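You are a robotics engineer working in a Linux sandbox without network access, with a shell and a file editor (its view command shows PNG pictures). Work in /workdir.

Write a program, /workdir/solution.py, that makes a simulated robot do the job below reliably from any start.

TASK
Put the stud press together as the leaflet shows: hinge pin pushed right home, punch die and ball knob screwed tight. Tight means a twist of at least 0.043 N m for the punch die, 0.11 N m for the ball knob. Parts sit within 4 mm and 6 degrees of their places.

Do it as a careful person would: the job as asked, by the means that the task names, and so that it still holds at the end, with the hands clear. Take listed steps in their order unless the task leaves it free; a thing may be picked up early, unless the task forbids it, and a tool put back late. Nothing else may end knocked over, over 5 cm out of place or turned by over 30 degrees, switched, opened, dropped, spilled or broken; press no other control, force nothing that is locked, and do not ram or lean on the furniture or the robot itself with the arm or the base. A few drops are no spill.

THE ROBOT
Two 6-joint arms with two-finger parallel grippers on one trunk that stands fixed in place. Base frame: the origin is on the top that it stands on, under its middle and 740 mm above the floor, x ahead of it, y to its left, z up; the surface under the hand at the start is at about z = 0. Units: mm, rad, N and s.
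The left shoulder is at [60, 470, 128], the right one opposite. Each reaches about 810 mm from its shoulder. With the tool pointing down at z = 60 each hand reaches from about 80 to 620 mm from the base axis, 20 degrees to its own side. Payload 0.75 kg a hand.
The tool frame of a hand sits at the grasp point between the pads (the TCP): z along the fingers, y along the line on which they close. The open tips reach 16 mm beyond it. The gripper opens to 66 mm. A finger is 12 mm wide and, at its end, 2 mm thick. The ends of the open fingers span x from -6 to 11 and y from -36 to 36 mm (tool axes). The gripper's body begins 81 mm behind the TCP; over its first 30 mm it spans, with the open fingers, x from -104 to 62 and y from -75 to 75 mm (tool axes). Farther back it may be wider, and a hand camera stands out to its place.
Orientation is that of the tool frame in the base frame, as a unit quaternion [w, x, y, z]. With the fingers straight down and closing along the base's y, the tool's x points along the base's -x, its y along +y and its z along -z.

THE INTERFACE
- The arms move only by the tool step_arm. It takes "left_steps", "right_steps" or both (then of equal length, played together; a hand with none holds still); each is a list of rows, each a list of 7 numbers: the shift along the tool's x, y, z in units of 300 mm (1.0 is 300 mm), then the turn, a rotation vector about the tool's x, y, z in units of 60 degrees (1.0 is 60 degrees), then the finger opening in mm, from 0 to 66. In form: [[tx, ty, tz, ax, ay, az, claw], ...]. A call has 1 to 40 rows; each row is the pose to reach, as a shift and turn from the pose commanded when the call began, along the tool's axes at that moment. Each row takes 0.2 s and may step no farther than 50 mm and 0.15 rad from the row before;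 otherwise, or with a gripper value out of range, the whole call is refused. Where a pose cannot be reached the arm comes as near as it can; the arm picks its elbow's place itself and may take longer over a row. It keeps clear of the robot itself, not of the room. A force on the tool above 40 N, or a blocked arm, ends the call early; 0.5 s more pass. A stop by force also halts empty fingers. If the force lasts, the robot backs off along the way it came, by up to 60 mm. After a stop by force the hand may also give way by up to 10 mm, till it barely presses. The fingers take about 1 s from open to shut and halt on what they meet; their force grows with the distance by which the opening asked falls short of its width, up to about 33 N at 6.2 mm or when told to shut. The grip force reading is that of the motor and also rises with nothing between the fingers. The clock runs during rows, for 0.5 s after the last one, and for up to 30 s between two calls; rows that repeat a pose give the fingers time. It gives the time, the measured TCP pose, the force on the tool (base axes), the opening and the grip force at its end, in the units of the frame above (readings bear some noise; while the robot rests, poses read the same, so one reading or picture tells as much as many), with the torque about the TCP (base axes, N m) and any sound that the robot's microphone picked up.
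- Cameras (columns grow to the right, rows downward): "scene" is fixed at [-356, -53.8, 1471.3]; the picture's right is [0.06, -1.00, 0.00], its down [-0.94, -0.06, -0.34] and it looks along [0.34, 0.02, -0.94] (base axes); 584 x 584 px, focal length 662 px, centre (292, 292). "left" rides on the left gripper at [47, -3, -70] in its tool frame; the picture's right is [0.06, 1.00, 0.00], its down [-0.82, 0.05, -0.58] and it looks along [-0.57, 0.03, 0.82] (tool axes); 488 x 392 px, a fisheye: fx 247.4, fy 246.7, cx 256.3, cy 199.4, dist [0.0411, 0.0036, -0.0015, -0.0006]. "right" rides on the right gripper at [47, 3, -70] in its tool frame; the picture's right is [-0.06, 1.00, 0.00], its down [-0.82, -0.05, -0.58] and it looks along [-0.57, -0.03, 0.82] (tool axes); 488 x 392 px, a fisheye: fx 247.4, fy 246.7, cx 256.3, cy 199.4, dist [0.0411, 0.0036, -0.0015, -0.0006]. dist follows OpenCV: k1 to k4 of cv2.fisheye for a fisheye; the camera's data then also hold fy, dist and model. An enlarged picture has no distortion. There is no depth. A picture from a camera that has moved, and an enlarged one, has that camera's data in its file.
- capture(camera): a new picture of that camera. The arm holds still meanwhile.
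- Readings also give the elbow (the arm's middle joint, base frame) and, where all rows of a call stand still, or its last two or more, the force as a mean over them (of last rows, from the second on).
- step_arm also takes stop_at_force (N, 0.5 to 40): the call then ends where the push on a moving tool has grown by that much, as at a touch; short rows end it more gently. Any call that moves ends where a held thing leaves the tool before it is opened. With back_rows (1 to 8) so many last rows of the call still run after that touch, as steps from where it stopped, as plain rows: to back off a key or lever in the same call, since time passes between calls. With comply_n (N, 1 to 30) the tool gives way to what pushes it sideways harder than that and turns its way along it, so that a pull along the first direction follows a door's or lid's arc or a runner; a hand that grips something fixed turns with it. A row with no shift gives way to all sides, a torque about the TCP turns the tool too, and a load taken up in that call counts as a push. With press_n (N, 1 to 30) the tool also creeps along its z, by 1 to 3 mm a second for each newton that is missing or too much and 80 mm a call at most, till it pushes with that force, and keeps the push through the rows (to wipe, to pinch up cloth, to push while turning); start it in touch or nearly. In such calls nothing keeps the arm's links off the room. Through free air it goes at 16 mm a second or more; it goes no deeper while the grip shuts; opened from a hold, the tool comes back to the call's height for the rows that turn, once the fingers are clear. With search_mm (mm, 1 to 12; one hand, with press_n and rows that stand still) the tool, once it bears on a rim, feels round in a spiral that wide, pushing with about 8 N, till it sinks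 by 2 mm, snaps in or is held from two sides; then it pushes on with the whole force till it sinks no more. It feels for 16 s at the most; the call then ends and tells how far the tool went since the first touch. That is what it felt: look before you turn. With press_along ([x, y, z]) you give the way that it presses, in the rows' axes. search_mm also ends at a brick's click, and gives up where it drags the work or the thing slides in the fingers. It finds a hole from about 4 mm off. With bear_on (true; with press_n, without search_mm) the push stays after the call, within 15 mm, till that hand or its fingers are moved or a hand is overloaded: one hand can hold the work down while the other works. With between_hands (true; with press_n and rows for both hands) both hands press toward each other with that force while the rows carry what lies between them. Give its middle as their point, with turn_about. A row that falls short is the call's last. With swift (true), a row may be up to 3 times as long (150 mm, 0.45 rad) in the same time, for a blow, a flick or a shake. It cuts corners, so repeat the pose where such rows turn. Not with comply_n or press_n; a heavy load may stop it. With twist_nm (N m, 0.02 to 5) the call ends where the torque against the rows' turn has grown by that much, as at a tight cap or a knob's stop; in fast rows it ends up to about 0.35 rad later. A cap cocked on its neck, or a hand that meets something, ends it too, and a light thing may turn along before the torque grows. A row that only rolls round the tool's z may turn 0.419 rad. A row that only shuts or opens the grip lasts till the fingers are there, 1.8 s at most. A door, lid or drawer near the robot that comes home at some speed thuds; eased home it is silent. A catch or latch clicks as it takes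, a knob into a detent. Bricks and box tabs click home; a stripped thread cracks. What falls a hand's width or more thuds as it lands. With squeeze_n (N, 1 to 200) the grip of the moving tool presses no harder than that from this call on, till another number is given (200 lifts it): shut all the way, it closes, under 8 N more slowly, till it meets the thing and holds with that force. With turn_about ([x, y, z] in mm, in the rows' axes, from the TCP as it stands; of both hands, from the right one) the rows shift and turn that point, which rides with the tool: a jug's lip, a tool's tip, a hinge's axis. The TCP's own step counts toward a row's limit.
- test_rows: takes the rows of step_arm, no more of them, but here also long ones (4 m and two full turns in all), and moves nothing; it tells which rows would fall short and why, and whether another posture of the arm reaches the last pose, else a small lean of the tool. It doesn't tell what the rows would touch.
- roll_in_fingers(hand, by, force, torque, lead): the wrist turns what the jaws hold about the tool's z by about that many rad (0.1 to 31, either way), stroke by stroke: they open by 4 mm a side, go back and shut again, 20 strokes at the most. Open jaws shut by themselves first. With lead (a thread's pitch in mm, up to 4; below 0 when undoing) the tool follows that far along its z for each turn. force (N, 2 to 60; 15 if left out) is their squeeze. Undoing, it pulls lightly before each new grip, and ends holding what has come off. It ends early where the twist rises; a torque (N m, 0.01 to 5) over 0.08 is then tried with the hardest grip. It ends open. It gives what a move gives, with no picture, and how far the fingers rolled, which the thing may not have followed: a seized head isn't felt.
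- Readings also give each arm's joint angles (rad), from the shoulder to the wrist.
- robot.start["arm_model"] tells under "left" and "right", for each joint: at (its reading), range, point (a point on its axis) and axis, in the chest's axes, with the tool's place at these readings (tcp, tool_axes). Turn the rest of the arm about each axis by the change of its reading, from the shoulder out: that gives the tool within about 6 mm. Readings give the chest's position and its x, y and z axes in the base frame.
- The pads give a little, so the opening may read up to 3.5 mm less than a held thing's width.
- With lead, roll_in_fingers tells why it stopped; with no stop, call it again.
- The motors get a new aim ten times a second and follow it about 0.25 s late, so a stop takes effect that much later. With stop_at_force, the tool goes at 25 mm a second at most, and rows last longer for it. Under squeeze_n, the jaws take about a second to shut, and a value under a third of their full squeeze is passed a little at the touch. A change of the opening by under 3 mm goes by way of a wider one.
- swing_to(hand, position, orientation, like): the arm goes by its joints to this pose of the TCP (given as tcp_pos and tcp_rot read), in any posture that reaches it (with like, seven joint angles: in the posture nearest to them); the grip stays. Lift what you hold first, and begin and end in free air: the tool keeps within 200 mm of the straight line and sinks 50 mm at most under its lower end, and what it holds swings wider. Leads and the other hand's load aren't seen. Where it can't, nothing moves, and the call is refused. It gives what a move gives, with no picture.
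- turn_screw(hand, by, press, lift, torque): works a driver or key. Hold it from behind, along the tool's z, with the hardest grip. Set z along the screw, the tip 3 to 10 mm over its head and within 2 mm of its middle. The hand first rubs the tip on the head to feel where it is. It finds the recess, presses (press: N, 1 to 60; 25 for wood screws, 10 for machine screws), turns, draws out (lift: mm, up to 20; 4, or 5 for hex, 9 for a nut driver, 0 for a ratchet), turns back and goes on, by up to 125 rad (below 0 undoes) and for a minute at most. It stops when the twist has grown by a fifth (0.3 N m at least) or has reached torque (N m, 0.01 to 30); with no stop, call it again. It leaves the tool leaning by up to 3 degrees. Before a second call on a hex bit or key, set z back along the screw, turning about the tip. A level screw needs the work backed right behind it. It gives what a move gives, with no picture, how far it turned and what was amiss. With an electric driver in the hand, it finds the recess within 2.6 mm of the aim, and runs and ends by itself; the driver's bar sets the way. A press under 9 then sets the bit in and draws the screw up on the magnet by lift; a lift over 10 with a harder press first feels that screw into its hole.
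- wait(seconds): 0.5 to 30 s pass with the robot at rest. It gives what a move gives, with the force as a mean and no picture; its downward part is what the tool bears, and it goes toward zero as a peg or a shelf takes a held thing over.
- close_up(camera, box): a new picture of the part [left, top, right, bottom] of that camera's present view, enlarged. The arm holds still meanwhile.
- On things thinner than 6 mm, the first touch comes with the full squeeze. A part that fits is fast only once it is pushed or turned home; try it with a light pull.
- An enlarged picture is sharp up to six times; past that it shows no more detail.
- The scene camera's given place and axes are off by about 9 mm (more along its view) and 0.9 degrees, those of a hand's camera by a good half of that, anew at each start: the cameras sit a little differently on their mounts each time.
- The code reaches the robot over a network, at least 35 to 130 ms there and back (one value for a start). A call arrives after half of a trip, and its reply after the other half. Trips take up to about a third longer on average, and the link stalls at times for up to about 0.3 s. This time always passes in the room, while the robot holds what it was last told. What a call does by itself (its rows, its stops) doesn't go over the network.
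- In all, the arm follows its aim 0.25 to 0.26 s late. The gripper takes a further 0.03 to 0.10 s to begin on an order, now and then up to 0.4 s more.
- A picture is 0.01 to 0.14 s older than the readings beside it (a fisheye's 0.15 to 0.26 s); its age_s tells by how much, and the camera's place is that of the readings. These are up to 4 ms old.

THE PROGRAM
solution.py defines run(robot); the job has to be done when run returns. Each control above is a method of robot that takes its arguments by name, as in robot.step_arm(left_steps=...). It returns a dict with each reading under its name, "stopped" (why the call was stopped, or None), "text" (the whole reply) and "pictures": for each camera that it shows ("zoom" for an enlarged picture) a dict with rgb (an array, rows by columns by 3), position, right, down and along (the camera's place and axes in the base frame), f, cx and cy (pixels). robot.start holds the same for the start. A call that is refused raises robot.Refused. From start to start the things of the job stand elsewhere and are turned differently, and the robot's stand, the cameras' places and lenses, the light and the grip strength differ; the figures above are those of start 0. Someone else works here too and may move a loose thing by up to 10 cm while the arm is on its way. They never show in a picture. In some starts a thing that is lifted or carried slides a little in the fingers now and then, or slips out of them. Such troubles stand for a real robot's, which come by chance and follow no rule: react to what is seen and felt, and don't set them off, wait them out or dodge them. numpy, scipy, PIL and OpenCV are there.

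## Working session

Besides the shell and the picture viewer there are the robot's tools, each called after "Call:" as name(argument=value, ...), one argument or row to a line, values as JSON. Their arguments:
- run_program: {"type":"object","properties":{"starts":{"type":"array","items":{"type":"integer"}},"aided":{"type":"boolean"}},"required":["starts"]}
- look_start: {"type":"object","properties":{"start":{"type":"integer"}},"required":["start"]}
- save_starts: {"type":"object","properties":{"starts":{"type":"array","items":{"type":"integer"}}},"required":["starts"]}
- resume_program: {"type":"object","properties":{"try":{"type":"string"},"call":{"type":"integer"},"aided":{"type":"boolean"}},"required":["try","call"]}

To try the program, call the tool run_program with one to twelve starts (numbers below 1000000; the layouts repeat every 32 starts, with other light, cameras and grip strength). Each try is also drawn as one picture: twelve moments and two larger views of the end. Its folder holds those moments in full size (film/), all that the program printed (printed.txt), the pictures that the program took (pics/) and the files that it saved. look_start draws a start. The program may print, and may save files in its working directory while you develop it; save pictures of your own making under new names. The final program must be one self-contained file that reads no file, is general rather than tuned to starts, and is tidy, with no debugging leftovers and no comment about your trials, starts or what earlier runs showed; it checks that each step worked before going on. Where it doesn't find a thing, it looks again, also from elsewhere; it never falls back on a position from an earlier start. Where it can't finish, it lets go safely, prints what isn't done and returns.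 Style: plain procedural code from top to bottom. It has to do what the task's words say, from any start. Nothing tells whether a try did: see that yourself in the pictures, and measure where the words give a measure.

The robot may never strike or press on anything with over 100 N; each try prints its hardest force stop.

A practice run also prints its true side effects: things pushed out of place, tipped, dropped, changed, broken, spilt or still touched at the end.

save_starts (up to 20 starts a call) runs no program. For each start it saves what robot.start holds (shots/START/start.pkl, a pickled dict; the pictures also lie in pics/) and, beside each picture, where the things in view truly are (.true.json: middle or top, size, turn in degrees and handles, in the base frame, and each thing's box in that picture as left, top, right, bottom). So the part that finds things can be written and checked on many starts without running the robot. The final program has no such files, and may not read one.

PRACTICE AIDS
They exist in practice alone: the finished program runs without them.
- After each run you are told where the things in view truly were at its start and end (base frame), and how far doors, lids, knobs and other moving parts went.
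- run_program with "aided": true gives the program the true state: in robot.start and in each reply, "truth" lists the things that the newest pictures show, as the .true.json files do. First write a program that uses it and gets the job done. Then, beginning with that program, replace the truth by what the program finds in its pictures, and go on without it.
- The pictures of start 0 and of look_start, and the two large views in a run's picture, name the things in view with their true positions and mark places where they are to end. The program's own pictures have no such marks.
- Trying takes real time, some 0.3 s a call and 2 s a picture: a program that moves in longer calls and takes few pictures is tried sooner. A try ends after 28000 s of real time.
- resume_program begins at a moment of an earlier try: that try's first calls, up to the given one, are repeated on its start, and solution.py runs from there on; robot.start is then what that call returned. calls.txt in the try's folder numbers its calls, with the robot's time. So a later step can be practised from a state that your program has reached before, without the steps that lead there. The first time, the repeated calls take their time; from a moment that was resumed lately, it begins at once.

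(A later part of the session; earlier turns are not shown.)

```bash
cd /workdir && cat src/f_motion.py
```

```text
# ---------------------------------------------------------------- moving

class Setback(Exception):
    """A step did not work out."""


link = SimpleNamespace(robot=None, dice=np.random.default_rng(0))


def take_readings(reply):
    for hand, arm in arms.items():
        arm.q = motor_angles(hand, reply)
        arm.goal = getattr(arm, "goal", arm.q)
        arm.gap, arm.squeeze = reply[hand + "_finger_gap"], reply[hand + "_finger_force"]
        arm.force, arm.torque = np.array(reply[hand + "_contact_force"]), np.array(reply[hand + "_torque"])
    return reply


def send(hand, rows, **options):
    """Moves one arm, and makes sure that both hands still have what they held."""
    reply = take_readings(link.robot.step_arm(**{hand + "_steps": rows}, **options))
    for side, arm in arms.items():
        told = side == hand and "left the tool" in (reply["stopped"] or "")
        if arm.held and (told or arm.gap < arm.width - 5):
            name, arm.held, arm.goal = arm.held, None, arm.q
            mislaid[name] = tool_pose(side) @ arm.grip
            raise Setback(f"the {name} slipped out of the {side} hand")
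    return reply


def give(hand, q):
    """How far each joint sags under the arm's weight, and half the width of the band in which friction holds it."""
    elbow, wrist, T = arm_points(hand, q)
    fore, tool = unit(wrist - elbow), T[:3, 2]
    wrist_loads = -np.cross([fore, unit(np.cross(fore, tool)), tool], 6.4 * tool - 1.6 * T[:3, 0])[:, 2]
    elbow, wrist, tip = (np.array([elbow, wrist, T[:3, 3]]) - SHOULDER[hand]) @ heading(q[0]) / 1000
    upper, lower = 0.7 * elbow + 1.2 * wrist + 0.5 * tip, 1.2 * wrist + 0.5 * tip - 1.7 * elbow
    sag = np.array([0, 24 * upper, 20 * lower, *wrist_loads])
    band = np.array([5.0, 3.0 + 10 * abs(upper), 4.8 + 6 * abs(lower), 3.0, 2.6, 5.0])
    return sag / 1000, band * arms[hand].drag / 1000


def motor_aim(hand, q, play):
    """What the motors must be told, to stand at q with their friction taken up by so much."""
    sag, band = give(hand, q)
    return q - sag + play * band


def rows_between(start, poses, opening):
    steps = inv(start) @ poses
    return np.column_stack([steps[:, :3, 3] / 300, rotvec(steps) / (60 * DEG), [opening] * len(steps)]).tolist()


def drive(hand, path, opening=None, rest=0, lean=False, **options):
    """Leads the motors through the postures of `path`, one a row, making up for each joint's sag and friction.

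    The path counts from where the arm stands; with `lean`, from where it was last sent,
    so that a push on something stays on.
    """
    arm = arms[hand]
    arm.opening = float(np.clip(arm.opening if opening is None else opening, 0, 66))
    if not lean:
        arm.play = np.clip(arm.play + 0.6 * (arm.goal - arm.q) / give(hand, arm.q)[1], -1, 1)
        arm.goal = arm.q
    path = list(path) or [arm.goal]
    path += path[-1:] * rest
    for first in range(0, len(path), 40):
        aims, plays, before = [motor_aim(hand, arm.goal, arm.play)], [], arm.goal
        for q in path[first:first + 40]:
            plays.append(np.clip((plays or [arm.play])[-1] + (q - before) / 5e-4, -1, 1))
            aims.append(motor_aim(hand, q, plays[-1]))
            before = q
        poses = ideal_pose(hand, np.array(aims))
        reply = send(hand, rows_between(poses[0], poses[1:], arm.opening), **options)
        arm.goal, arm.play, arm.swing = before, plays[-1], plays[-1] - arm.play
        if reply["stopped"] or "press_n" in options:
            arm.goal, arm.play = arm.q, np.zeros(6)
            break
    return reply


def load_of(hand):
    return (arms[hand].held, arms[hand].grip) if arms[hand].held else None


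def paced(hand, corners, solids):
    """Rows along straight lines in joint space that start and end gently and pass the solids slowly."""
    fine = np.vstack([corners[:1]] + [np.linspace(a, b, 41)[1:] for a, b in zip(corners, corners[1:])])
    poses = ideal_pose(hand, fine)
    steps = offset(poses[:-1], poses[1:])
    cost = np.max([norm(steps[:, :3]) / 38, norm(steps[:, 3:]) / 0.115, np.abs(np.diff(fine, axis=0)).max(1) / 0.17], 0)
    cost *= 1 + 2 * ramp(clearance(hand, fine[1:], solids, load=load_of(hand)), 30, 12)
    done = np.append(0, np.cumsum(cost + 1e-9))
    count = int(done[-1] + 2.2)
    speed = np.minimum(np.minimum(np.arange(count) + 1, count - np.arange(count)) / 2.5, 1)
    marks = np.cumsum(speed) / speed.sum() * done[-1]
    return np.stack([np.interp(marks, done, column) for column in fine.T], 1)


def side_step(hand, q):
    """A random posture near q, mostly higher up or drawn back."""
    dice, T = link.dice, ideal_pose(hand, q)
    kind, size = dice.integers(5), dice.uniform(0.3, 1.5)
    if kind == 0:
        return ideal_joints(hand, moved(back(T, 50 * size), z=dice.uniform(0, 30)))
    if kind == 1:
        return ideal_joints(hand, moved(T, *size * dice.normal((0, 0, 60), 30)))
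    if kind == 2:
        return q + size * dice.normal((0, -0.15, 0, 0, 0, 0), 0.04)
    if kind == 3:
        return q + size * dice.normal((0, -0.1, 0, 0, 0, 0), (0.12, 0.12, 0.15, 0.3, 0.3, 0.5))
    return q + (dice.uniform(JOINT_LOW, JOINT_HIGH) - q) * 0.3 * size


def find_route(hand, start, end, solids):
    """Corners of a way through joint space that keeps clear of the solids, or None."""
    room = min(joint_room(hand, start), 0) - 0.03
    ends = clearance(hand, [start, end], solids, load=load_of(hand))
    scale, margin = np.array([600, 600, 500, 220, 220, 110]), 22

    def free(a, b):
        q = np.linspace(a, b, int(norm((b - a) * scale) / 16) + 2)
        need = [gap - 2 + 0.004 * margin * np.maximum(norm((q - tip) * scale) - 25, 0) for gap, tip in zip(ends, (start, end))]
        need = np.minimum(np.minimum(*need), margin)
        return np.all(joint_room(hand, q) > room) and all(
            np.all(clearance(hand, q[part], solids, load=load_of(hand)) > need[part])
            for part in (slice(None, None, -4), slice(None)))

    if free(start, end):
        return [start, end]
    trees = [[[start]], [[end]]]
    for count in range(900):
        margin = 22 - count / 75
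        grown, facing = trees[count % 2], trees[1 - count % 2]
        base = grown[link.dice.integers(len(grown))]
        q = side_step(hand, base[-1])
        if free(base[-1], q):
            grown.append(base + [q])
            for branch in sorted(facing, key=lambda way: norm((way[-1] - q) * scale))[:2]:
                if free(q, branch[-1]):
                    route = grown[-1] + branch[::-1]
                    route = route[::-1] if count % 2 else route
                    for i in range(len(route) - 2, 0, -1):
                        if free(route[i - 1], route[i + 1]):
                            del route[i]
                    return route
    return None


def go_to_best(hand, poses, cost, skip=(), opening=None, rest=0):
    """Travels through free air to the cheapest pose that there is a way to, and tells which it was."""
    solids = surroundings(hand, skip)
    arms[hand].opening = arms[hand].opening if opening is None else opening
    for i in np.argsort(cost)[:5]:
        route = np.isfinite(cost[i]) and find_route(hand, arms[hand].q, exact_joints(hand, poses[i]), solids)
        if route:
            reply = drive(hand, paced(hand, np.array(route), solids), rest=rest)
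            if reply["stopped"]:
                raise Setback(f"the {hand} arm was stopped on its way: {reply['stopped']}")
            return i
    raise Setback(f"the {hand} arm has no free way")


def travel(hand, target, **options):
    go_to_best(hand, [target], [0], **options)


def line(hand, start, end, step, pivot=np.eye(4)):
    """Postures in which a point of the tool goes straight from one pose to another."""
    a, b = start @ pivot, end @ pivot
    d = offset(a, b)
    count = int(max(norm(d[:3]) / step, norm(d[3:]) / min(0.1, step / 150))) + 1
    return [exact_joints(hand, between(a, b, (k + 1) / count) @ inv(pivot)) for k in range(count)]


def slide(hand, target, step=10.0, lean=False, pivot=np.eye(4), **options):
    """Goes straight to a pose, by so many mm a row."""
    start = tool_pose(hand, arms[hand].goal if lean else None)
    return drive(hand, line(hand, start, target, step, pivot), lean=lean, **options)


def settle(hand, target, within=0.8, tries=6, weights=(1, 1, 1), pivot=np.eye(4)):
    """Corrects the arm until a point of the tool rests at the target, leaving alone the joints that are right.

    From how far a joint falls short where it turns back, its friction is learnt.
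    """
    arm = arms[hand]
    aim = exact_joints(hand, target)
    for left in range(tries, -1, -1):
        reached, rates = chain_pose(hand, arm.q, arm.errors)
        miss = offset(reached @ pivot, target @ pivot)
        there = norm(miss[:3] * weights) < within and norm(miss[3:]) < 0.012 * max(within, 1)
        if there or not left:
            return there
        rates = carry(reached[:3, :3] @ pivot[:3, 3]) @ rates[:, JOINT_LINKS] * np.append(weights, [60] * 3)[:, None]
        moving = np.abs(aim - arm.q) * norm(rates.T) > np.array([2.0, 2.0, 1.6, 0, 0, 0]) * within
        step = np.zeros(6)
        step[moving] = np.linalg.lstsq(rates[:, moving], rates @ (aim - arm.q), rcond=0.05)[0]
        step[np.abs(step) * norm(rates.T) < 0.3 * within] = 0
        drive(hand, np.linspace(arm.q, arm.q + np.clip(step, -0.06, 0.06), 3)[1:])
        short = np.clip((arm.goal - arm.q) / give(hand, arm.q)[1], -1, 1)
        arm.drag = np.clip(arm.drag * (1 + 0.12 * arm.swing * short), 0.5, 1.4)


def set_fingers(hand, opening, lean=False, **options):
    return drive(hand, [], opening, rest=2, lean=lean, **options)


def roll(hand, angle, step=0.4, **options):
    """Turns the wrist alone, by so many rad a row."""
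    arm, count = arms[hand], int(abs(angle) / step) + 1
    rows = [[0, 0, 0, 0, 0, angle * (k + 1) / count / (60 * DEG), arm.opening] for k in range(count)]
    reply = send(hand, rows, **options)
    arm.goal = arm.q if reply["stopped"] else arm.goal + angle * np.eye(6)[5]
    arm.play[5] = 0
    return reply


def moved(T, x=0.0, y=0.0, z=0.0):
    """T shifted along the base's axes."""
    return shift(x, y, z) @ T


def back(T, distance):
    """T drawn back along its own z."""
    return T @ shift(0, 0, -distance)


def posture_cost(hand, q):
    """Grows toward the ends of the joints' ranges, a straight wrist and a stretched arm."""
    room = joint_room(hand, q)
    cost = 12 * ramp(room, 0.35, 0) ** 2 + 6 * ramp(q[..., 4], 0.7, 0.2) + 4 * ramp(q[..., 2], 1.2, 0.5)
    return np.where(room > 0, cost + 0.4 * np.abs(q[..., 3]) + 0.2 * np.abs(q[..., 5]), np.inf)


def rate_poses(hand, poses, solids, opening=None, load=None, want=15.0, need=2.0):
    """The cost of each row of poses that the arm has to pass in turn; infinite where it cannot."""
    q = rough_joints(hand, poses)
    cost = posture_cost(hand, q).max(1)
    cost[np.abs(np.diff(q, axis=1)).max((1, 2), initial=0) > 1.5] = np.inf
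    cost[back(poses, HAND_LENGTH)[..., 2, 3].min(1) < 70] = np.inf
    gap = np.full(len(q), 30.0)
    for k in range(q.shape[1]):
        i = np.flatnonzero(np.isfinite(cost) & (gap > need))
        if len(i):
            gap[i] = np.minimum(gap[i], clearance(hand, q[i, k], solids, opening, load))
    return np.where(gap > need, cost + 20 * ramp(gap, want, need) ** 2, np.inf)


def circle(hand, tool, axis, radius):
    """Leads the tool once round a small circle about the axis, and back to its middle."""
    spokes = (aimed(axis, (0.3, 0.5, 0.7)) @ SPINS[::3])[:, :3, 0]
    path = [exact_joints(hand, moved(tool, *radius * spoke)) for spoke in [*spokes, spokes[0], np.zeros(3)]]
    drive(hand, path, lean=True)


def park(hand):
    side = np.sign(SHOULDER[hand][1])
    spot_ = aimed(-EZ, -heading(-0.5 * side), (270, 360 * side, 300))
    if norm((spot_ - tool_pose(hand))[:3, 3]) > 25:
        travel(hand, spot_)


def nearer_hand(point):
    return min(HANDS, key=lambda hand: norm(SHOULDER[hand] - point))
```

```bash
cd /workdir && cat src/c_shape.py src/e_things.py
```

```text
# ---------------------------------------------------------------- shapes

def arc(x, y, radius, start=0.0, end=360.0, step=10.0):
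    angles = np.linspace(start, end, max(2, int(round(abs(end - start) / step)) + 1)) * DEG
    points = np.stack([x + radius * np.cos(angles), y + radius * np.sin(angles)], 1)
    return points[:-1] if end - start == 360 else points


def prism(outline, low, high, T=np.eye(4), bevel=0.0):
    """An outline in the xy plane of T, drawn out along its z; `bevel` rounds its edges."""
    corners = np.vstack(outline).astype(float)
    ahead = np.roll(corners, -1, 0)
    if np.sum(corners[:, 0] * ahead[:, 1] - corners[:, 1] * ahead[:, 0]) < 0:
        corners = corners[::-1]
    along = unit(np.roll(corners, -1, 0) - corners)
    out = np.stack([along[:, 1], -along[:, 0]], 1)
    before = np.roll(out, 1, 0)
    corners = corners - bevel * (out + before) / (1 + np.sum(out * before, 1))[:, None]
    box = np.array([[*corners.min(0) - bevel, low], [*corners.max(0) + bevel, high]])
    return dict(corners=corners, out=out, low=low + bevel, high=high - bevel, T=T, bevel=bevel, box=box)


def rod(radius, low, high, T=np.eye(4), bevel=0.0):
    return dict(prism([arc(0, 0, radius * 1.0013)], low, high, T, bevel), radius=radius - bevel)


def block(low, high, T=np.eye(4), bevel=0.0):
    outline = [(low[0], low[1]), (high[0], low[1]), (high[0], high[1]), (low[0], high[1])]
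    return dict(prism(outline, low[2], high[2], T, bevel), square=True)


def shape(solids, spacing, rings=(), **traits):
    """Solids together with points on their edges: place, direction, both faces' normals, bevel.

    `rings` are circles on its faces, such as the mouths of holes: a radius and a pose each.
    """
    rows = []
    for solid in solids:
        a, out = solid["corners"], np.pad(solid["out"], ((0, 0), (0, 1)))
        low, high, edges = solid["low"], solid["high"], []
        for i in range(len(a)):
            b = a[(i + 1) % len(a)]
            edges.append(([*a[i], low], [*b, low], out[i], -EZ))
            edges.append(([*a[i], high], [*b, high], out[i], EZ))
            if np.cross(out[i - 1], out[i])[2] > 0:
                edges.append(([*a[i], low], [*a[i], high], out[i - 1], out[i]))
        R = solid["T"][:3, :3]
        for start, end, one, other in edges:
            start, end = apply(solid["T"], [start, end])
            count = max(1, int(round(norm(end - start) / spacing)))
            rows += [[*(start + (end - start) * (k + 0.5) / count), *unit(end - start),
                      *R @ one, *R @ other, solid["bevel"]] for k in range(count)]
    marks = []
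    for radius, T in rings:
        spokes = T @ turn(EZ, np.linspace(0, 2 * np.pi, int(7 * radius / spacing) + 8, endpoint=False))
        marks += [[*apply(S, radius * EX), *S[:3, 1], *S[:3, 2], *-S[:3, 0]] for S in spokes]
    edges = np.array(rows)
    low, high = edges[:, :3].min(0) - edges[0, 12], edges[:, :3].max(0) + edges[0, 12]
    return dict(solids=solids, edges=edges, marks=np.reshape(marks, (-1, 12)), middle=(low + high) / 2,
                radius=norm(high - low) / 2, **traits)


def ray_depth(solids, eye, targets):
    """How far each line from the eye runs before it meets a solid; its target lies at 1."""
    depth = np.full(len(targets), 1e6)
    for solid in solids:
        back = inv(solid["T"])
        o = apply(back, eye)
        d = apply(back, targets) - o
        d[np.abs(d) < 1e-9] = 1e-9
        ends = (solid["box"] - o)[:, None] / d
        i = np.flatnonzero(np.maximum(ends.min(0).max(1), 0) < np.minimum(ends.max(0).min(1), depth))
        if not len(i):
            continue
        ends = np.array([[solid["low"] - o[2]], [solid["high"] - o[2]]]) / d[i, 2]
        first, last, d = np.maximum(ends.min(0), 0), ends.max(0), d[i, :2]
        square = np.sum(d * d, 1)
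        if "radius" in solid:
            nearest = -(d @ o[:2]) / square
            half = nearest ** 2 - (o[:2] @ o[:2] - solid["radius"] ** 2) / square
            first = np.maximum(first, nearest - np.sqrt(np.abs(half)))
            last = np.where(half > 0, np.minimum(last, nearest + np.sqrt(np.abs(half))), -1)
        else:
            a = solid["corners"] - o[:2]
            side, along = d[:, :1] * a[:, 1] - d[:, 1:] * a[:, 0], d @ a.T / square[:, None]
            side2, along2 = np.roll(side, -1, 1), np.roll(along, -1, 1)
            crosses = (side > 0) != (side2 > 0)
            t = along + (along2 - along) * side / np.where(crosses, side - side2, 1)
            t = np.where(crosses & (t > first[:, None]), t, np.inf)
            first = np.where(np.isfinite(t).sum(1) % 2, first, t.min(1))
        depth[i] = np.minimum(depth[i], np.where(first < last, first, 1e6))
    return depth


def contour(model, eye):
    """Points of the model's outline as seen from the eye, their direction and outward normal.

    For a model that asks for `inner`, also its creases and the outlines in front of its other parts.
    """
    edges, marks, inner = model["edges"], model["marks"], model.get("inner", False)
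    sight = eye - edges[:, :3]
    one, other = np.sum(edges[:, 6:9] * sight, 1) > 0, np.sum(edges[:, 9:12] * sight, 1) > 0
    rim = one != other
    keep = rim | (inner & one & other & (np.sum(edges[:, 6:9] * edges[:, 9:12], 1) < 0.5))
    edges, sight, rim = edges[keep], sight[keep], rim[keep]
    middle = unit(edges[:, 6:9] + edges[:, 9:12])
    out = unit(np.cross(edges[:, 3:6], sight))
    out *= np.where(np.sum(out * middle, 1) < 0, -1, 1)[:, None]
    lift = np.where(rim[:, None], out, middle)
    points = edges[:, :3] + lift * edges[:, 12:]
    if inner:
        free = ray_depth(model["solids"], eye, points + 0.4 * lift) > 1
    else:
        beyond = np.vstack([points + 0.4 * lift, points + 2.0 * lift])
        free = ray_depth(model["solids"], eye, beyond).reshape(2, -1).min(0) > 1e5
    points, along, out = points[free], edges[free, 3:6], out[free]
    marks = marks[np.sum(unit(eye - marks[:, :3]) * marks[:, 6:9], 1) > 0.25]
    if len(marks):
        marks = marks[ray_depth(model["solids"], eye, marks[:, :3] + 1.5 * marks[:, 6:9]) > 1]
        inward = unit(np.cross(marks[:, 3:6], eye - marks[:, :3]))
        inward *= np.sign(np.sum(inward * marks[:, 9:], 1))[:, None]
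        return np.vstack([points, marks[:, :3]]), np.vstack([along, marks[:, 3:6]]), np.vstack([out, inward])
    return points, along, out


def placed(solids, T):
    return [dict(solid, T=T @ solid["T"]) for solid in solids]


def distance_to(solids, points, far=1e3):
    """Each point's distance from the nearest solid, up to `far`; negative inside."""
    best = np.full(len(points), float(far))
    for solid in solids:
        low, high = solid["box"]
        middle = apply(solid["T"], (low + high) / 2)
        extent = np.abs(solid["T"][:3, :3]) @ (high - low) / 2 + far
        i = np.flatnonzero(np.abs(points[:, 2] - middle[2]) < extent[2])
        i = i[np.all(np.abs(points[i, :2] - middle[:2]) < extent[:2], 1)]
        if not len(i):
            continue
        p = apply(inv(solid["T"]), points[i])
        if "radius" in solid:
            side = norm(p[:, :2]) - solid["radius"]
        elif "square" in solid:
            over = np.abs(p[:, :2] - (low + high)[:2] / 2) - (high - low)[:2] / 2 + solid["bevel"]
            side = norm(np.maximum(over, 0)) + np.minimum(over.max(1), 0)
        else:
            a = solid["corners"]
            run, d = np.roll(a, -1, 0) - a, p[:, None, :2] - a
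            t = np.clip(np.sum(d * run, 2) / np.sum(run * run, 1), 0, 1)
            side = norm(d - t[..., None] * run).min(1)
            crosses = (d[..., 1] < 0) != (d[..., 1] < run[:, 1])
            left = (run[:, 0] * d[..., 1] - run[:, 1] * d[..., 0]) * run[:, 1] > 0
            side = np.where(np.sum(crosses & left, 1) % 2, -side, side)
        cap = np.maximum(solid["low"] - p[:, 2], p[:, 2] - solid["high"])
        gap = np.hypot(np.maximum(side, 0), np.maximum(cap, 0)) + np.minimum(np.maximum(side, cap), 0)
        best[i] = np.minimum(best[i], gap - solid["bevel"])
    return best


# ---------------------------------------------------------------- the things and the room

# The frame's axes: x to its front, y to its left, z up the ram's axis from the table.
SIDEWAYS = aimed(-EY, EX)
ANVIL_TOP, HEAD_BOTTOM, HEAD_TOP = 35.1, 99.9, 149.7
HINGE = np.array([-53.6, 0.0, 198.3])
FRAME_MIDDLE = shift(-35, 0, 0)
CHEEK = [(-38, 148), arc(HINGE[0], HINGE[2], 12.9, 3, 177, 15), (-69.4, 148)]
FRAME = [prism([arc(37, 34, 18, 0, 90, 15), arc(-107, 34, 18, 90, 180, 15), arc(-107, -34, 18, 180, 270, 15),
                arc(37, -34, 18, 270, 360, 15)], 1.8, 15.4, bevel=2),
         prism([(-119.2, 12), (-48.9, 12), (-72, 35.8), (-74, 43.8), arc(-58, 92.1, 16, 180, 100, 20), (-16.3, 114),
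                (-16.3, 149.4), arc(-81, 119.4, 30, 90, 175, 17)], -15.1, 15.1, SIDEWAYS, 1),
         rod(18.8, HEAD_BOTTOM, HEAD_TOP, bevel=0.6),
         prism(CHEEK, 5.4, 15.3, SIDEWAYS, 0.5), prism(CHEEK, -15.3, -5.4, SIDEWAYS, 0.5)]
FRAME_OUTLINE = shape(FRAME, 4, tint=blue)
FRAME_HOLES = [(5.4, shift(0, 0, ANVIL_TOP)), (8.4, shift(0, 0, HEAD_TOP)), (8.4, aimed(-EZ, EX, HEAD_BOTTOM * EZ))]
FRAME_HOLES += [(4.1, aimed(side * EY, EX, HINGE + side * 15.3 * EY)) for side in (-1, 1)]

# A round part's z is its axis, with the end that is low or goes in first at 0; the knob's 0 is its middle.
# Its `colours` each reach up to a height on that axis.
# The lever's origin is its eye; its x points to the bend and its y to the side to which it bends.
STUD = aimed(heading(30 * DEG), EZ, (186.3, 62.7, 0))
LEVER = [arc(0, 0, 10.1, 90, 270, 15), (80.8, -10), (189.8, 56.6), (182.8, 68.8), (75.1, 10)]


def tray(x, y):
    """The floor and the rim of a tray with these half sizes."""
    rims = [((-x, -y), (4.5 - x, y)), ((x - 4.5, -y), (x, y)), ((-x, -y), (x, 4.5 - y)), ((-x, y - 4.5), (x, y))]
    return [block((-x, -y, 0), (x, y, 6))] + [block((*a, 0), (*b, 11)) for a, b in rims]


MODELS = {
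    "frame": shape(FRAME + [rod(17.8, 15, ANVIL_TOP)], 2.5, FRAME_HOLES, inner=True),
    "cup": shape([rod(5, 0, 16, bevel=1.2), rod(11, 15, 28.8, bevel=0.8)], 1.5, inner=True, colours=[(brass, 99)]),
    "spring": shape([rod(11.1, 0, 30, bevel=1.2)], 1.5, [(8.8, shift(0, 0, 28.8)), (8.8, aimed(-EZ, EX, 1.2 * EZ))],
                    colours=[(grey, 99)]),
    "ram": shape([rod(8, 0, 88.5, bevel=0.8), rod(13.6, 87.7, 95.8, bevel=0.6)], 2, inner=True, colours=[(grey, 99)]),
    "punch": shape([rod(2.95, 1.2, 10, bevel=0.3), rod(2.1, 0.5, 2), rod(7.55, 9, 28.2, bevel=0.2), rod(5.8, 20, 30.2)], 1.2,
                   inner=True, colours=[(brass, 99)]),
    "pin": shape([rod(3.9, 0, 41, bevel=2), rod(7.85, 38.6, 56.2, bevel=0.6)], 1.5, inner=True,
                 colours=[(shiny, 38), (dark, 99)]),
    "knob": shape([rod(16.45, -16.45, 16.45, bevel=16.44)], 2, colours=[(red, 99)]),
    "lever": shape([prism(LEVER, -5, 5), rod(3.85, -1, 11, STUD, 1)], 3,
                   [(4.2, shift(0, 0, 5)), (4.2, aimed(-EZ, EX, -5 * EZ))], inner=True, colours=[(grey, 99)]),
    "die tray": shape(tray(112.5, 80) + [block((-40, -60, 6), (80, 60, 46)), block((-95, -20, 6), (-65, 20, 14)),
                                        rod(7.5, 46, 58, shift(-15, -35, 0), 0.8)], 5,
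                      [(8.4, shift(55, 35, 46)), (4.4, shift(55, -35, 46)), (7.9, shift(-80, 0, 14))], inner=True),
    "lever tray": shape(tray(140, 95) + [block((x - 5, -62, 6), (x + 5, 62, 18)) for x in (-50, 80)]
                        + [rod(3, 6, 18, shift(-92, 55, 0))], 6, inner=True),
    "leaflet": shape([prism([(0, 0), (193, 0), (147, 267), (140, 267)], -210, 210, SIDEWAYS)], 5,
                     tint=white),
}

TABLE = [block((-900, -1200, -300), (1200, 1200, 0))]
ROOM = [block((-900, 600, 0), (1200, 1200, 1500)), block((660, -1200, 0), (1200, 1200, 1500)),
        rod(48, 0, 130), rod(38, 0, 1500), block((-120, -34, 0), (0, 34, 1500))]
ROOM += [rod(radius, 0, height, standing(*SHOULDER[hand][:2])) for hand in HANDS
         for radius, height in ((112, 25), (70, 170))]

# Until they are found, these things count as filling all the room that they may take.
UNSEEN = {"frame": [block((40, -150, 0), (350, 170, 215))], "die tray": [block((-100, 0, 0), (350, 420, 105))],
          "lever tray": [block((-100, -400, 0), (350, 0, 45))],
          "leaflet": [prism([(285, 0), (600, 0), (600, 270), (430, 270)], -360, 360, SIDEWAYS)]}

# Where each part belongs, in the frame's axes and in the leaflet's order. The lever rests on the ram.
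LEVER_PLACE = shift(*HINGE) @ SIDEWAYS @ turn(EZ, -1.1 * DEG)
PLACES = {"cup": shift(0, 0, ANVIL_TOP - 15), "spring": shift(0, 0, HEAD_TOP), "ram": shift(0, 0, 92),
          "punch": aimed(-EZ, EX, 100.5 * EZ), "lever": LEVER_PLACE, "pin": aimed(EY, EX, HINGE - 23.3 * EY),
          "knob": LEVER_PLACE @ STUD @ shift(0, 0, 15)}

# The poses of the things that are known, the last poses of those that have gone, and the parts on the frame.
world, mislaid, mounted = {}, {}, []


def note_frame(T):
    """Notes the frame's pose, and with it those of the parts on it."""
    world.update({name: T @ PLACES[name] for name in mounted}, frame=T)


def place_of(name):
    return world["frame"] @ PLACES[name]


def forget(name):
    """Notes that a thing is no longer where it was."""
    if name in world:
        mislaid[name] = world.pop(name)
    if name in mounted:
        mounted.remove(name)


def obstacles(skip=(), unseen=True):
    """The solids of the room and of the things on the table."""
    solids = ROOM + TABLE * ("table" not in skip)
    solids += [solid for name in UNSEEN if unseen and name not in world for solid in UNSEEN[name]]
    return solids + [solid for name, T in world.items() if name not in skip for solid in placed(MODELS[name]["solids"], T)]


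def hand_limbs(opening):
    """The hand as tapered rods in the tool's axes: two ends and two radii each."""
    limbs = [((x, -62, -80), (x, 62, -80), 15, 15) for x in (-8, 8)]
    limbs += [((0, -42, -108), (0, 42, -108), 27, 27), ((0, 0, -125), (0, 0, -200), 36, 42),
              ((25, 0, -89), (51, 0, -87), 7, 14), ((-42, 0, -128), (-84, 0, -122), 18, 31)]
    for side in (-1, 1):
        tip, root = side * (opening / 2 + 1.2), side * (opening / 2 + 17)
        limbs += [((4 * x, tip, 14), (17 * x, root, -55), 2, 10) for x in (-1, 0, 1)]
    return limbs


def hand_balls(opening):
    balls = []
    for a, b, ra, rb in hand_limbs(opening):
        count = int(norm(np.subtract(a, b)) / (0.6 * (ra + rb))) + 2
        balls.append(np.linspace((*a, ra), (*b, rb), count))
    return np.vstack(balls)


def finger_solids(gap):
    """The two fingers, a little enlarged, in the tool's axes."""
    return [block((-6.5 - 0.28 * up, gap / 2 - 0.5, 17 - up), (6.5 + 0.28 * up, gap / 2 + 3 + 0.4 * up, 25 - up), T)
            for up in (8, 16, 24, 32, 40, 48, 56, 64, 72, 80) for T in (np.eye(4), turn(EZ, np.pi))]


def limb_solid(a, b, radius):
    T = aimed(np.subtract(b, a), (0.3, 0.5, 0.7), a)
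    return rod(radius, -radius, norm(np.subtract(b, a)) + radius, T, radius - 0.1)


def arm_solids(hand, skip=()):
    """The arm where it stands, with what it holds."""
    arm = arms[hand]
    elbow, wrist, T = arm_points(hand, arm.q + arm.errors[JOINT_LINKS])
    solids = [limb_solid(a, b, (ra + 2 * rb) / 3) for a, b, ra, rb in hand_limbs(arm.gap)]
    if arm.held and arm.held not in skip:
        solids += placed(MODELS[arm.held]["solids"], arm.grip)
    return placed(solids, T) + [limb_solid(SHOULDER[hand], elbow, 42), limb_solid(elbow, wrist, 42)]


def other(hand):
    return HANDS[1 - HANDS.index(hand)]


def surroundings(hand, skip=()):
    return obstacles(skip) + ([] if other(hand) in skip else arm_solids(other(hand), skip))


def clearance(hand, q, solids, opening=None, load=None):
    """How far the arm keeps from the solids in each posture, up to 30 mm.

    `load` is the name of a held thing and its pose in the tool's axes.
    """
    elbow, wrist, T = arm_points(hand, np.atleast_2d(q) + arms[hand].errors[JOINT_LINKS])
    balls = hand_balls(arms[hand].opening if opening is None else opening)
    if load:
        rim = MODELS[load[0]]["edges"][:, :3]
        balls = np.vstack([balls, np.pad(apply(load[1], rim[::len(rim) // 60 + 1]), ((0, 0), (0, 1)))])
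    share = np.linspace(0, 1, 8)[:, None]
    links = [elbow[:, None] + (wrist - elbow)[:, None] * share,
             elbow[:, None] + (SHOULDER[hand] - elbow)[:, None] * share[1:4]]
    points = np.concatenate([apply(T, balls[:, :3])] + links, 1)
    radii = np.append(balls[:, 3], [42.0] * 11)
    gaps = np.zeros(points.shape[:2])
    for group, far in ((radii <= 10, 40), (radii > 10, 72)):
        gaps[:, group] = distance_to(solids, points[:, group].reshape(-1, 3), far).reshape(len(T), -1)
    return np.minimum((gaps - radii).min(1), 30)
```

```bash
cd /workdir && cat src/d_image.py src/g_sight.py
```

```text
# ---------------------------------------------------------------- pictures

TABLE_GREEN = np.array([79.0, 100.0, 82.0])


def project(view, X):
    """Array coordinates of points given in the camera's axes."""
    lens = view["lens"]
    if lens.get("model") == "fisheye":
        r = np.hypot(X[..., 0], X[..., 1]) + 1e-9
        t, k = np.arctan2(r, X[..., 2]), lens["dist"]
        s = t * (1 + t ** 2 * (k[0] + t ** 2 * (k[1] + t ** 2 * (k[2] + t ** 2 * k[3])))) / r
        s = np.where(t < 1.35, s, 1e3)
    else:
        s = 1 / np.maximum(X[..., 2], 1e-3)
    return np.stack([lens["cx"] - 0.5 + lens["f"] * s * X[..., 0],
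                     lens["cy"] - 0.5 + lens.get("fy", lens["f"]) * s * X[..., 1]], -1)


def pixel_rays(view, uv):
    """Directions, in the camera's axes, of array coordinates."""
    lens, uv = view["lens"], np.asarray(uv, float)
    x = (uv[..., 0] + 0.5 - lens["cx"]) / lens["f"]
    y = (uv[..., 1] + 0.5 - lens["cy"]) / lens.get("fy", lens["f"])
    if lens.get("model") != "fisheye":
        return unit(np.stack([x, y, np.ones_like(x)], -1))
    bent, k = np.hypot(x, y) + 1e-12, lens["dist"]
    t = bent
    for _ in range(6):
        t = bent / (1 + t ** 2 * (k[0] + t ** 2 * (k[1] + t ** 2 * (k[2] + t ** 2 * k[3]))))
    return np.stack([x / bent * np.sin(t), y / bent * np.sin(t), np.cos(t)], -1)


def in_picture(view, uv, margin=3):
    rows, columns = view["rgb"].shape[:2]
    inside = np.all((uv > margin) & (uv < [columns - 1 - margin, rows - 1 - margin]), -1)
    if view["lens"].get("model") == "fisheye":
        inside &= norm(uv - [view["lens"]["cx"], view["lens"]["cy"]]) < 262 - margin
    return inside


def sample(image, uv):
    flat = np.clip(uv, -9, 9999).reshape(-1, 2).astype(np.float32)
    padded = np.pad(flat, ((0, -len(flat) % 1024 + 1024), (0, 0))).reshape(-1, 1024, 2)
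    values = cv2.remap(image, padded, None, cv2.INTER_LINEAR, borderMode=cv2.BORDER_REPLICATE)
    return values.reshape(-1, *image.shape[2:])[:len(flat)].reshape(uv.shape[:-1] + image.shape[2:])


def ramp(x, low, high):
    return np.clip((x - low) / (high - low), 0, 1)


def balanced(rgb, greens):
    """The picture without its camera's colour cast; `greens` collects how that camera shows the table."""
    rgb = cv2.GaussianBlur(np.asarray(rgb, np.float32), (0, 0), 0.6)
    c = rgb[::3, ::3].reshape(-1, 3)
    c = c[(c[:, 1] > 1.08 * np.maximum(c[:, 0], c[:, 2])) & (c[:, 1] > 35)]
    if len(c) > 1500:
        greens.append(np.median(c, 0))
    return rgb * np.float32(TABLE_GREEN / np.median(greens or [TABLE_GREEN], 0))


def blue(c):
    r, g, b = np.moveaxis(c, -1, 0)
    return ramp((b - r) / (b + r + 20), 0.04, 0.17) * ramp((b - g) / (b + g + 20), -0.025, 0.055)


def white(c):
    return ramp(c.min(-1), 95, 125) * ramp(c.min(-1) / (c.max(-1) + 1), 0.7, 0.8)


def red(c):
    return ramp((c[..., 0] - c[..., 1]) / (c[..., 0] + c[..., 1] + 15), 0.2, 0.4)


def brass(c):
    r, g, b = np.moveaxis(c, -1, 0)
    return ramp((g - b) / (g + b + 10), 0.27, 0.42) * ramp(r / (g + 1), 0.75, 0.95)


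def grey(c):
    r, g, b = np.moveaxis(c, -1, 0)
    return ramp((2 * g - r - b) / (g + 15), 0.24, 0.12) * ramp(np.abs(r - b) / (r + b + 30), 0.22, 0.12)


def dark(c):
    return grey(c) * ramp(c[..., 1], 140, 105)


def shiny(c):
    return ramp(c[..., 1], 100, 150) * ramp(c[..., 2] / (c[..., 0] + 1), 0.45, 0.7) * ramp(c[..., 0] / (c[..., 1] + 1), 0.8, 0.9)


def find_edges(view, uv, normal, reach, tint):
    """Looks along each normal for an edge: its distance in pixels and how sure it is.

    With a tint, the edge must lead from that colour to another; else any contrast will do.
    """
    steps = np.arange(-reach - 3, reach + 3.1, 0.5)
    along = np.stack([-normal[:, 1], normal[:, 0]], 1)[:, None]
    line = uv[:, None] + steps[:, None] * normal[:, None]
    sides = [sample(view["rgb"], line + k * along) for k in (-1.2, 0, 1.2)]
    colour = sum(sides) / 3
    slope = norm(colour[:, 7:-5] - colour[:, 5:-7])
    askew = norm(sides[0] - sides[2])[:, 6:-6] / 2.4
    level = colour.mean(2)[:, 6:-6] + 30
    score = ramp(slope / level, 0.015, 0.2) * ramp(askew / (slope + 1e-3), 0.9, 0.4)
    if tint:
        share = tint(colour)
        score = np.sqrt(score) * np.maximum(share[:, 2:-10] - share[:, 10:-2], 0)
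    peak = (slope >= np.roll(slope, 1, 1)) & (slope > np.roll(slope, -1, 1))
    peak[:, [0, -1]] = False
    score = score * peak * in_picture(view, line[:, 6:-6])
    steps, rows = steps[6:-6], np.arange(len(uv))
    strength = slope / (slope.max(1, keepdims=True) + 1e-6)
    best = np.argmax(score * (0.5 + strength) * np.exp(-0.7 * (steps / reach) ** 2), 1).clip(1, len(steps) - 2)
    a, b, c = slope[rows, best - 1], slope[rows, best], slope[rows, best + 1]
    return steps[best] + 0.25 * np.clip((a - c) / np.minimum(a - 2 * b + c, -1e-6), -1, 1), score[rows, best]


def edge_terms(view, camera, model, T, reach, screens=()):
    """How the model at T misses the picture's edges: pixels, their rate per nudge of T, sureness."""
    eye = camera[:3, 3]
    points, along, out = contour(model, apply(inv(T), eye))
    points, along, out = apply(T, points), along @ T[:3, :3].T, out @ T[:3, :3].T
    back = inv(camera)
    uv = project(view, apply(back, points))
    keep = in_picture(view, uv) & (ray_depth(screens, eye, points) > 0.99)
    points, along, out, uv = points[keep], along[keep], out[keep], uv[keep]
    if not len(points):
        return np.zeros(0), np.zeros((0, 6)), np.zeros(0), uv
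    run = project(view, apply(back, points + 0.1 * along)) - uv
    step = (project(view, apply(back, points + 0.1 * out)) - uv) / 0.1
    normal = unit(np.stack([-run[:, 1], run[:, 0]], 1))
    gain = np.sum(normal * step, 1)
    normal *= np.sign(gain)[:, None]
    miss, sure = find_edges(view, uv, normal, reach, model.get("tint"))
    rate = np.abs(gain)[:, None] * np.hstack([out, np.cross(points - T[:3, 3], out)])
    return miss, rate, sure, uv + normal * miss[:, None]


def pixels_per_mm(view, camera, point):
    return view["lens"]["f"] / norm(point - camera[:3, 3])


def fit_edges(views, cameras, screens, model, T, doubt, reaches, slack=0.01, guess=None):
    """Moves the model from T onto the edges in the views; `doubt` is the covariance of the guess (T by default).

    Edges are sought within each of the `reaches` (mm) in turn; each camera may be off by `slack` mm.
    Returns the pose, the information that the edges gave and the share of the outline found.
    """
    count, guess = len(views), T if guess is None else guess
    belief = np.diag([0] * 6 + [slack ** -2] * 3 * count)
    belief[:6, :6] = np.linalg.inv(doubt)
    own = np.zeros((count, 3))
    for reach in reaches:
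        rows = []
        for k, (view, camera) in enumerate(zip(views, cameras)):
            scale = pixels_per_mm(view, camera, apply(T, model["middle"]))
            pixels = int(np.clip(reach * scale, 2, 24) + 0.5)
            miss, rate, sure, _ = edge_terms(view, camera, model, shift(*own[k]) @ T, pixels, screens[k])
            noise = max(0.5, pixels / 6, 0.12 * scale)
            rate = np.hstack([rate, np.kron(np.eye(count)[k], rate[:, :3])])
            trust = sure * min(1.0, 40 / max(1, sure.sum()))
            rows.append(np.column_stack([miss / noise, sure, trust, rate / noise]))
        rows = np.vstack(rows)
        miss, sure, trust, rate = *rows.T[:3], rows[:, 3:]
        pull, step = belief @ np.append(offset(T, guess), -own), np.zeros(len(belief))
        for width in (2.5, 1.5, 1.0, 1.0):
            weight = trust / (1 + ((miss - rate @ step) / width) ** 2) ** 1.5
            known = (rate * weight[:, None]).T @ rate + belief
            step = np.linalg.solve(known, rate.T @ (weight * miss) + pull)
        T, own = nudge(T, step[:6]), own + step[6:].reshape(-1, 3)
    gained = known[:6, :6] - belief[:6, :6] - known[:6, 6:] @ np.linalg.solve(known[6:, 6:], known[6:, :6])
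    found = (sure > 0.15) & (np.abs(miss - rate @ step) < 2.4)
    return T, gained, found.sum() / max(len(miss), 12)


def edge_layers(rgb, spread, heed=1.0):
    """For twelve directions of the normal, how clear an edge lies within `spread` pixels."""
    level = np.log(rgb + 25)
    gx, gy = cv2.Sobel(level, -1, 1, 0, scale=0.125), cv2.Sobel(level, -1, 0, 1, scale=0.125)
    c, s = (gx * gx - gy * gy) @ np.ones(3, np.float32), (gx * gy) @ np.full(3, 2, np.float32)
    power = np.hypot(c, s) + 1e-6
    strength = heed * np.sqrt(ramp(np.sqrt(power), 0.02, 0.16)) / power ** 3
    disc = cv2.getStructuringElement(cv2.MORPH_ELLIPSE, (2 * spread + 1,) * 2)
    layers = []
    for x, y, _ in heading(np.arange(12) * np.pi / 6).tolist():
        agreeing = np.maximum(c * x + s * y, 0)
        layer = cv2.dilate(strength * agreeing * agreeing * agreeing, disc)
        layers.append(cv2.blur(layer, (spread // 2 * 2 + 1,) * 2))
    return np.array(layers) - 0.7 * np.mean(layers, 0)


def layer_of(normal):
    return np.round(azimuth(normal) * 12 / np.pi).astype(int) % 12


# ---------------------------------------------------------------- looking, and learning the arms' errors

CAMERA = shift(47, 0, -70) @ turn(EY, -35 * DEG) @ turn(EZ, np.pi / 2)
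ARM_NOISE = np.diag([0.25] * 3 + [0.0012] * 3) ** 2
survey = SimpleNamespace(sightings=[], stands=[], doubt=np.diag(np.tile(ARM_DOUBT, 2) ** 2))


def as_view(hand, picture):
    """A picture with the posture in which it was taken."""
    arm = arms[hand]
    told = pose(np.stack([picture["right"], picture["down"], picture["along"]], 1), picture["position"])
    lens = {key: picture[key] for key in ("f", "fy", "cx", "cy", "dist", "model") if key in picture}
    if not hasattr(arm, "mount"):
        arm.mount = inv(ideal_pose(hand, arm.q)) @ pose(rotation(rotvec(told)), told[:3, 3])
        arm.lens, arm.size = lens, np.array(picture["rgb"].shape[1::-1])
    return dict(rgb=balanced(picture["rgb"], arm.greens), lens=lens, hand=hand, q=arm.q, gap=arm.gap)


def snap(hand):
    return as_view(hand, link.robot.capture(camera=hand)["pictures"][hand])


def zoom(hand, points, radius):
    """An enlarged picture of the balls round the points."""
    arm = arms[hand]
    X = apply(inv(tool_pose(hand) @ mount_pose(hand)), np.atleast_2d(points))
    uv, reach = project(dict(lens=arm.lens), X), arm.lens["f"] * radius / norm(X)[:, None]
    low, high = (uv - reach).min(0), (uv + reach).max(0)
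    half = np.clip(max(high - low) / 2, 42, 190)
    middle = np.clip((low + high) / 2, half, arm.size - half)
    box = np.round([*middle - half, *middle + half]).tolist()
    return as_view(hand, link.robot.close_up(camera=hand, box=box)["pictures"]["zoom"])


def mount_pose(hand):
    return nudge(arms[hand].mount, arms[hand].errors[-6:])


def camera_pose(view):
    return tool_pose(view["hand"], view["q"]) @ mount_pose(view["hand"])


def camera_rates(view, point):
    """The camera's pose, and how each of the arm's errors moves a point that it sees."""
    T, rates = chain_pose(view["hand"], view["q"], arms[view["hand"]].errors)
    camera = T @ mount_pose(view["hand"])
    from_camera = carry(point - camera[:3, 3])
    rates = np.hstack([carry(point - T[:3, 3]) @ rates, from_camera @ np.kron(np.eye(2), T[:3, :3])])
    both = np.zeros((6, len(survey.doubt)))
    first = HANDS.index(view["hand"]) * len(ARM_DOUBT)
    both[:, first:first + len(ARM_DOUBT)] = rates
    return camera, both, from_camera @ ARM_NOISE @ from_camera.T


def stand_rates(index):
    """How x, y and yaw of one of the frame's stands move it."""
    rates = np.zeros((6, len(survey.doubt)))
    rates[[0, 1, 5], 2 * len(ARM_DOUBT) + 3 * index + np.arange(3)] = 1
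    return rates


def new_stand(T, mm, rad):
    """Notes that the frame now stands near T."""
    survey.stands.append(np.array([T[0, 3], T[1, 3], azimuth(T[:3, 0])]))
    survey.doubt = np.pad(survey.doubt, (0, 3))
    survey.doubt[-3:, -3:] = np.diag([mm, mm, rad]) ** 2
    note_frame(standing(T[0, 3], T[1, 3], 0, azimuth(T[:3, 0])))


def adjust():
    """Finds the errors of both arms and the frame's stands that explain all sightings best."""
    belief = 1 / np.append(np.tile(ARM_DOUBT, 2), [100, 100, 1] * len(survey.stands)) ** 2
    for _ in range(4):
        A = np.diag(belief)
        b = -belief * np.pad(np.append(*(arms[hand].errors for hand in HANDS)), (0, 3 * len(survey.stands)))
        for seen in survey.sightings:
            x, y, yaw = survey.stands[seen["stand"]]
            T = standing(x, y, 0, yaw)
            camera, rates, noise = camera_rates(seen, T[:3, 3])
            rates = stand_rates(seen["stand"]) - rates
            miss = offset(T, camera @ seen["pose"])
            weight = np.linalg.solve(np.eye(6) + seen["gained"] @ noise, seen["gained"])
            weight = weight / (1 + seen.get("misfit", 0) / 30)
            A, b = A + rates.T @ weight @ rates, b + rates.T @ weight @ miss
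            seen["terms"] = rates, miss, weight
        survey.doubt = np.linalg.inv(A)
        step = survey.doubt @ b
        for seen in survey.sightings:
            rates, miss, weight = seen.pop("terms")
            seen["misfit"] = (miss - rates @ step) @ weight @ (miss - rates @ step)
        for hand, part in zip(HANDS, step[:2 * len(ARM_DOUBT)].reshape(2, -1)):
            arms[hand].errors = arms[hand].errors + part
        survey.stands = list(survey.stands + step[2 * len(ARM_DOUBT):].reshape(-1, 3))
    x, y, yaw = survey.stands[-1]
    note_frame(standing(x, y, 0, yaw))


def screens(view, skip=()):
    """What may hide a thing in the view: the fingers, what they hold, the other arm and the known things."""
    arm, solids = arms[view["hand"]], finger_solids(view["gap"])
    if arm.held and arm.held not in skip:
        solids += placed(MODELS[arm.held]["solids"], arm.grip)
    solids = placed(solids, tool_pose(view["hand"], view["q"])) + ROOM[2:]
    for name, T in world.items():
        if name not in skip:
            solids += placed(MODELS[name]["solids"], T)
    return solids + arm_solids(other(view["hand"]), skip)


def outline_score(view, camera, tinted, model, T, shifts, reach):
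    """For T moved by each shift: how much more of the tint lies just inside its outline than outside."""
    points, _, out = contour(model, apply(inv(T), camera[:3, 3]))
    every = len(points) // 100 + 1
    points, out = apply(T, points[::every]), out[::every] @ T[:3, :3].T
    sides = points + shifts[:, None] + np.reshape([-reach, reach], (2, 1, 1, 1)) * out
    uv = project(view, apply(inv(camera), sides.reshape(-1, 3)).reshape(sides.shape))
    inside, outside = sample(tinted, uv)
    return np.mean((inside - outside) * in_picture(view, uv[1]), -1)


def grid(span, pitch, T=np.eye(4), levels=(0,)):
    """Shifts that cover a square in the xy plane of T, at each of the levels."""
    steps = np.arange(-(span // pitch), span // pitch + 1) * pitch
    return np.stack(np.meshgrid(steps, steps, levels), -1).reshape(-1, 3) @ T[:3, :3].T


def facing(camera, point):
    """A pose whose xy plane lies across the camera's line of sight to the point."""
    return aimed(point - camera[:3, 3], (0.3, 0.5, 0.7))


def outline_search(view, model, guesses, span):
    """Each guess shifted over the table to where its outline suits the model's tint best; the best first."""
    camera, tinted = camera_pose(view), cv2.GaussianBlur(model["tint"](view["rgb"]), (0, 0), 2.0)
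    found = []
    for T in guesses:
        for shifts, reach in ((grid(span, 10), 6.3), (grid(16, 4), 4.3)):
            scores = outline_score(view, camera, tinted, model, T, shifts, reach)
            T = moved(T, *shifts[scores.argmax()])
        found.append((scores.max(), T))
    return [T for _, T in sorted(found, key=lambda item: -item[0])]


def fit_frame(view, T):
    """Fits the frame's outline in the view, starting from T. Returns a sighting."""
    camera, rates, noise = camera_rates(view, T[:3, 3])
    rates = stand_rates(len(survey.stands) - 1) - rates
    doubt = 2 * (rates @ survey.doubt @ rates.T + noise)
    middle = apply(T, (-40, 0, 100))
    spread = np.sqrt(np.trace((carry(middle - T[:3, 3]) @ doubt @ carry(middle - T[:3, 3]).T)[:3, :3]))
    if spread > 4:
        shifts = grid(min(2 * spread, 45), 3, facing(camera, middle))
        tinted = cv2.GaussianBlur(blue(view["rgb"]), (0, 0), 1.5)
        T = moved(T, *shifts[outline_score(view, camera, tinted, FRAME_OUTLINE, T, shifts, 4).argmax()])
    reaches = [reach for reach in (11, 8, 6, 6, 4) if reach < 2 * spread + 3] + [3, 2.5, 1.5]
    T, gained, share = fit_edges([view], [camera], [screens(view, ["frame"])], FRAME_OUTLINE, T, doubt, reaches)
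    miss = offset(world["frame"], T)
    surprise = miss @ gained @ np.linalg.solve(np.eye(6) + doubt @ gained, miss)
    return dict(hand=view["hand"], q=view["q"], pose=inv(camera) @ T, gained=gained, share=share,
                stand=len(survey.stands) - 1, good=share > 0.6 and surprise < 25)


def sight_frame(view):
    """Learns from the frame's outline in the view. Tells whether it was where it should be."""
    seen = fit_frame(view, world["frame"])
    if seen["good"]:
        survey.sightings.append(seen)
        adjust()
    return seen["good"]


def search_frame(view, guesses, span):
    """Looks for the frame round the guesses and, if it is there, takes that as its stand."""
    new_stand(guesses[0], 20, 0.12)
    fits = []
    for T in outline_search(view, FRAME_OUTLINE, guesses, span)[:6]:
        world["frame"] = T
        fits.append((fit_frame(view, T), T))
    seen, T = max(fits, key=lambda fit: fit[0]["share"] * fit[0]["good"])
    survey.stands[-1][:] = T[0, 3], T[1, 3], azimuth(T[:3, 0])
    if seen["good"] and seen["share"] > 0.7:
        survey.sightings.append(seen)
        adjust()
        return True
    del world["frame"]
    return False


def viewpoints(hand, target, distances, elevations, count=300, above=6.0):
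    """Random tool poses whose camera shows the target so many degrees above its axis, and what each costs."""
    dice = link.dice
    rise = dice.uniform(*elevations, count) * DEG
    away = heading(dice.uniform(-np.pi, np.pi, count)) * np.cos(rise)[:, None] + np.outer(np.sin(rise), EZ)
    away[:, :2] += 0.3 * unit(SHOULDER[hand] - target)[..., :2] * np.cos(rise)[:, None]
    eyes = target + unit(away) * dice.uniform(*distances, (count, 1))
    poses = aimed(target - eyes, dice.normal(size=(count, 3)), eyes) @ turn(EX, -above * DEG) @ inv(CAMERA)
    cost = rate_poses(hand, poses[:, None], surroundings(hand), load=load_of(hand), want=30, need=20)
    cost += 1.5 * np.abs(rough_joints(hand, poses) - arms[hand].q).max(1)
    return poses[np.isfinite(cost)], cost[np.isfinite(cost)]


def study_frame(hand, count):
    """Looks at the frame from the sides that tell most about the arm's errors. Tells how often it fitted."""
    fitted = 0
    for _ in range(count):
        middle = apply(world["frame"], (-40, 0, 100))
        poses, cost = viewpoints(hand, middle, (230, 300), (10, 65))
        for i, T in enumerate(poses):
            _, rates, noise = camera_rates(dict(hand=hand, q=rough_joints(hand, T)), middle)
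            rates = stand_rates(len(survey.stands) - 1) - rates
            cost[i] -= 2.5 * np.linalg.slogdet(rates @ survey.doubt @ rates.T + 2 * noise)[1]
        go_to_best(hand, poses, cost, rest=2)
        fitted += sight_frame(snap(hand))
    return fitted


def find_frame(hand):
    """Looks at the middle of the table, from one side after another, until the frame is found."""
    world.pop("frame", None)
    guesses = standing(200, 0, 0, np.arange(0, 360, 10) * DEG) @ inv(FRAME_MIDDLE)
    for _ in range(6):
        go_to_best(hand, *viewpoints(hand, np.array([200, 0, 90]), (330, 380), (30, 50)), rest=2)
        if search_frame(snap(hand), guesses, 140):
            return
    raise Setback("the frame was not found")


def find_leaflet():
    """Finds the leaflet's stand, so that the arms can keep clear of it."""
    model, guesses = MODELS["leaflet"], standing(350, 0, 0, np.arange(-20, 21, 4) * DEG)
    doubt = np.diag([10, 10, 1, 0.005, 0.005, 0.05]) ** 2
    for hand in HANDS * 3:
        poses, cost = viewpoints(hand, np.array([400, 0, 120]), (400, 480), (30, 60), 600, 12)
        go_to_best(hand, poses, cost + 0.05 * np.abs((poses @ CAMERA)[:, :2, 3] - (80, 0)).sum(1), rest=2)
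        view = snap(hand)
        park(hand)
        fits = [fit_edges([view], [camera_pose(view)], [screens(view)], model, T, doubt, (12, 8, 6, 4, 3), 1.5)
                for T in outline_search(view, model, guesses, 170)[:3]]
        T, _, share = max(fits, key=lambda fit: fit[2])
        if share > 0.6:
            world["leaflet"] = T
            return
    raise Setback("the leaflet was not found")
```

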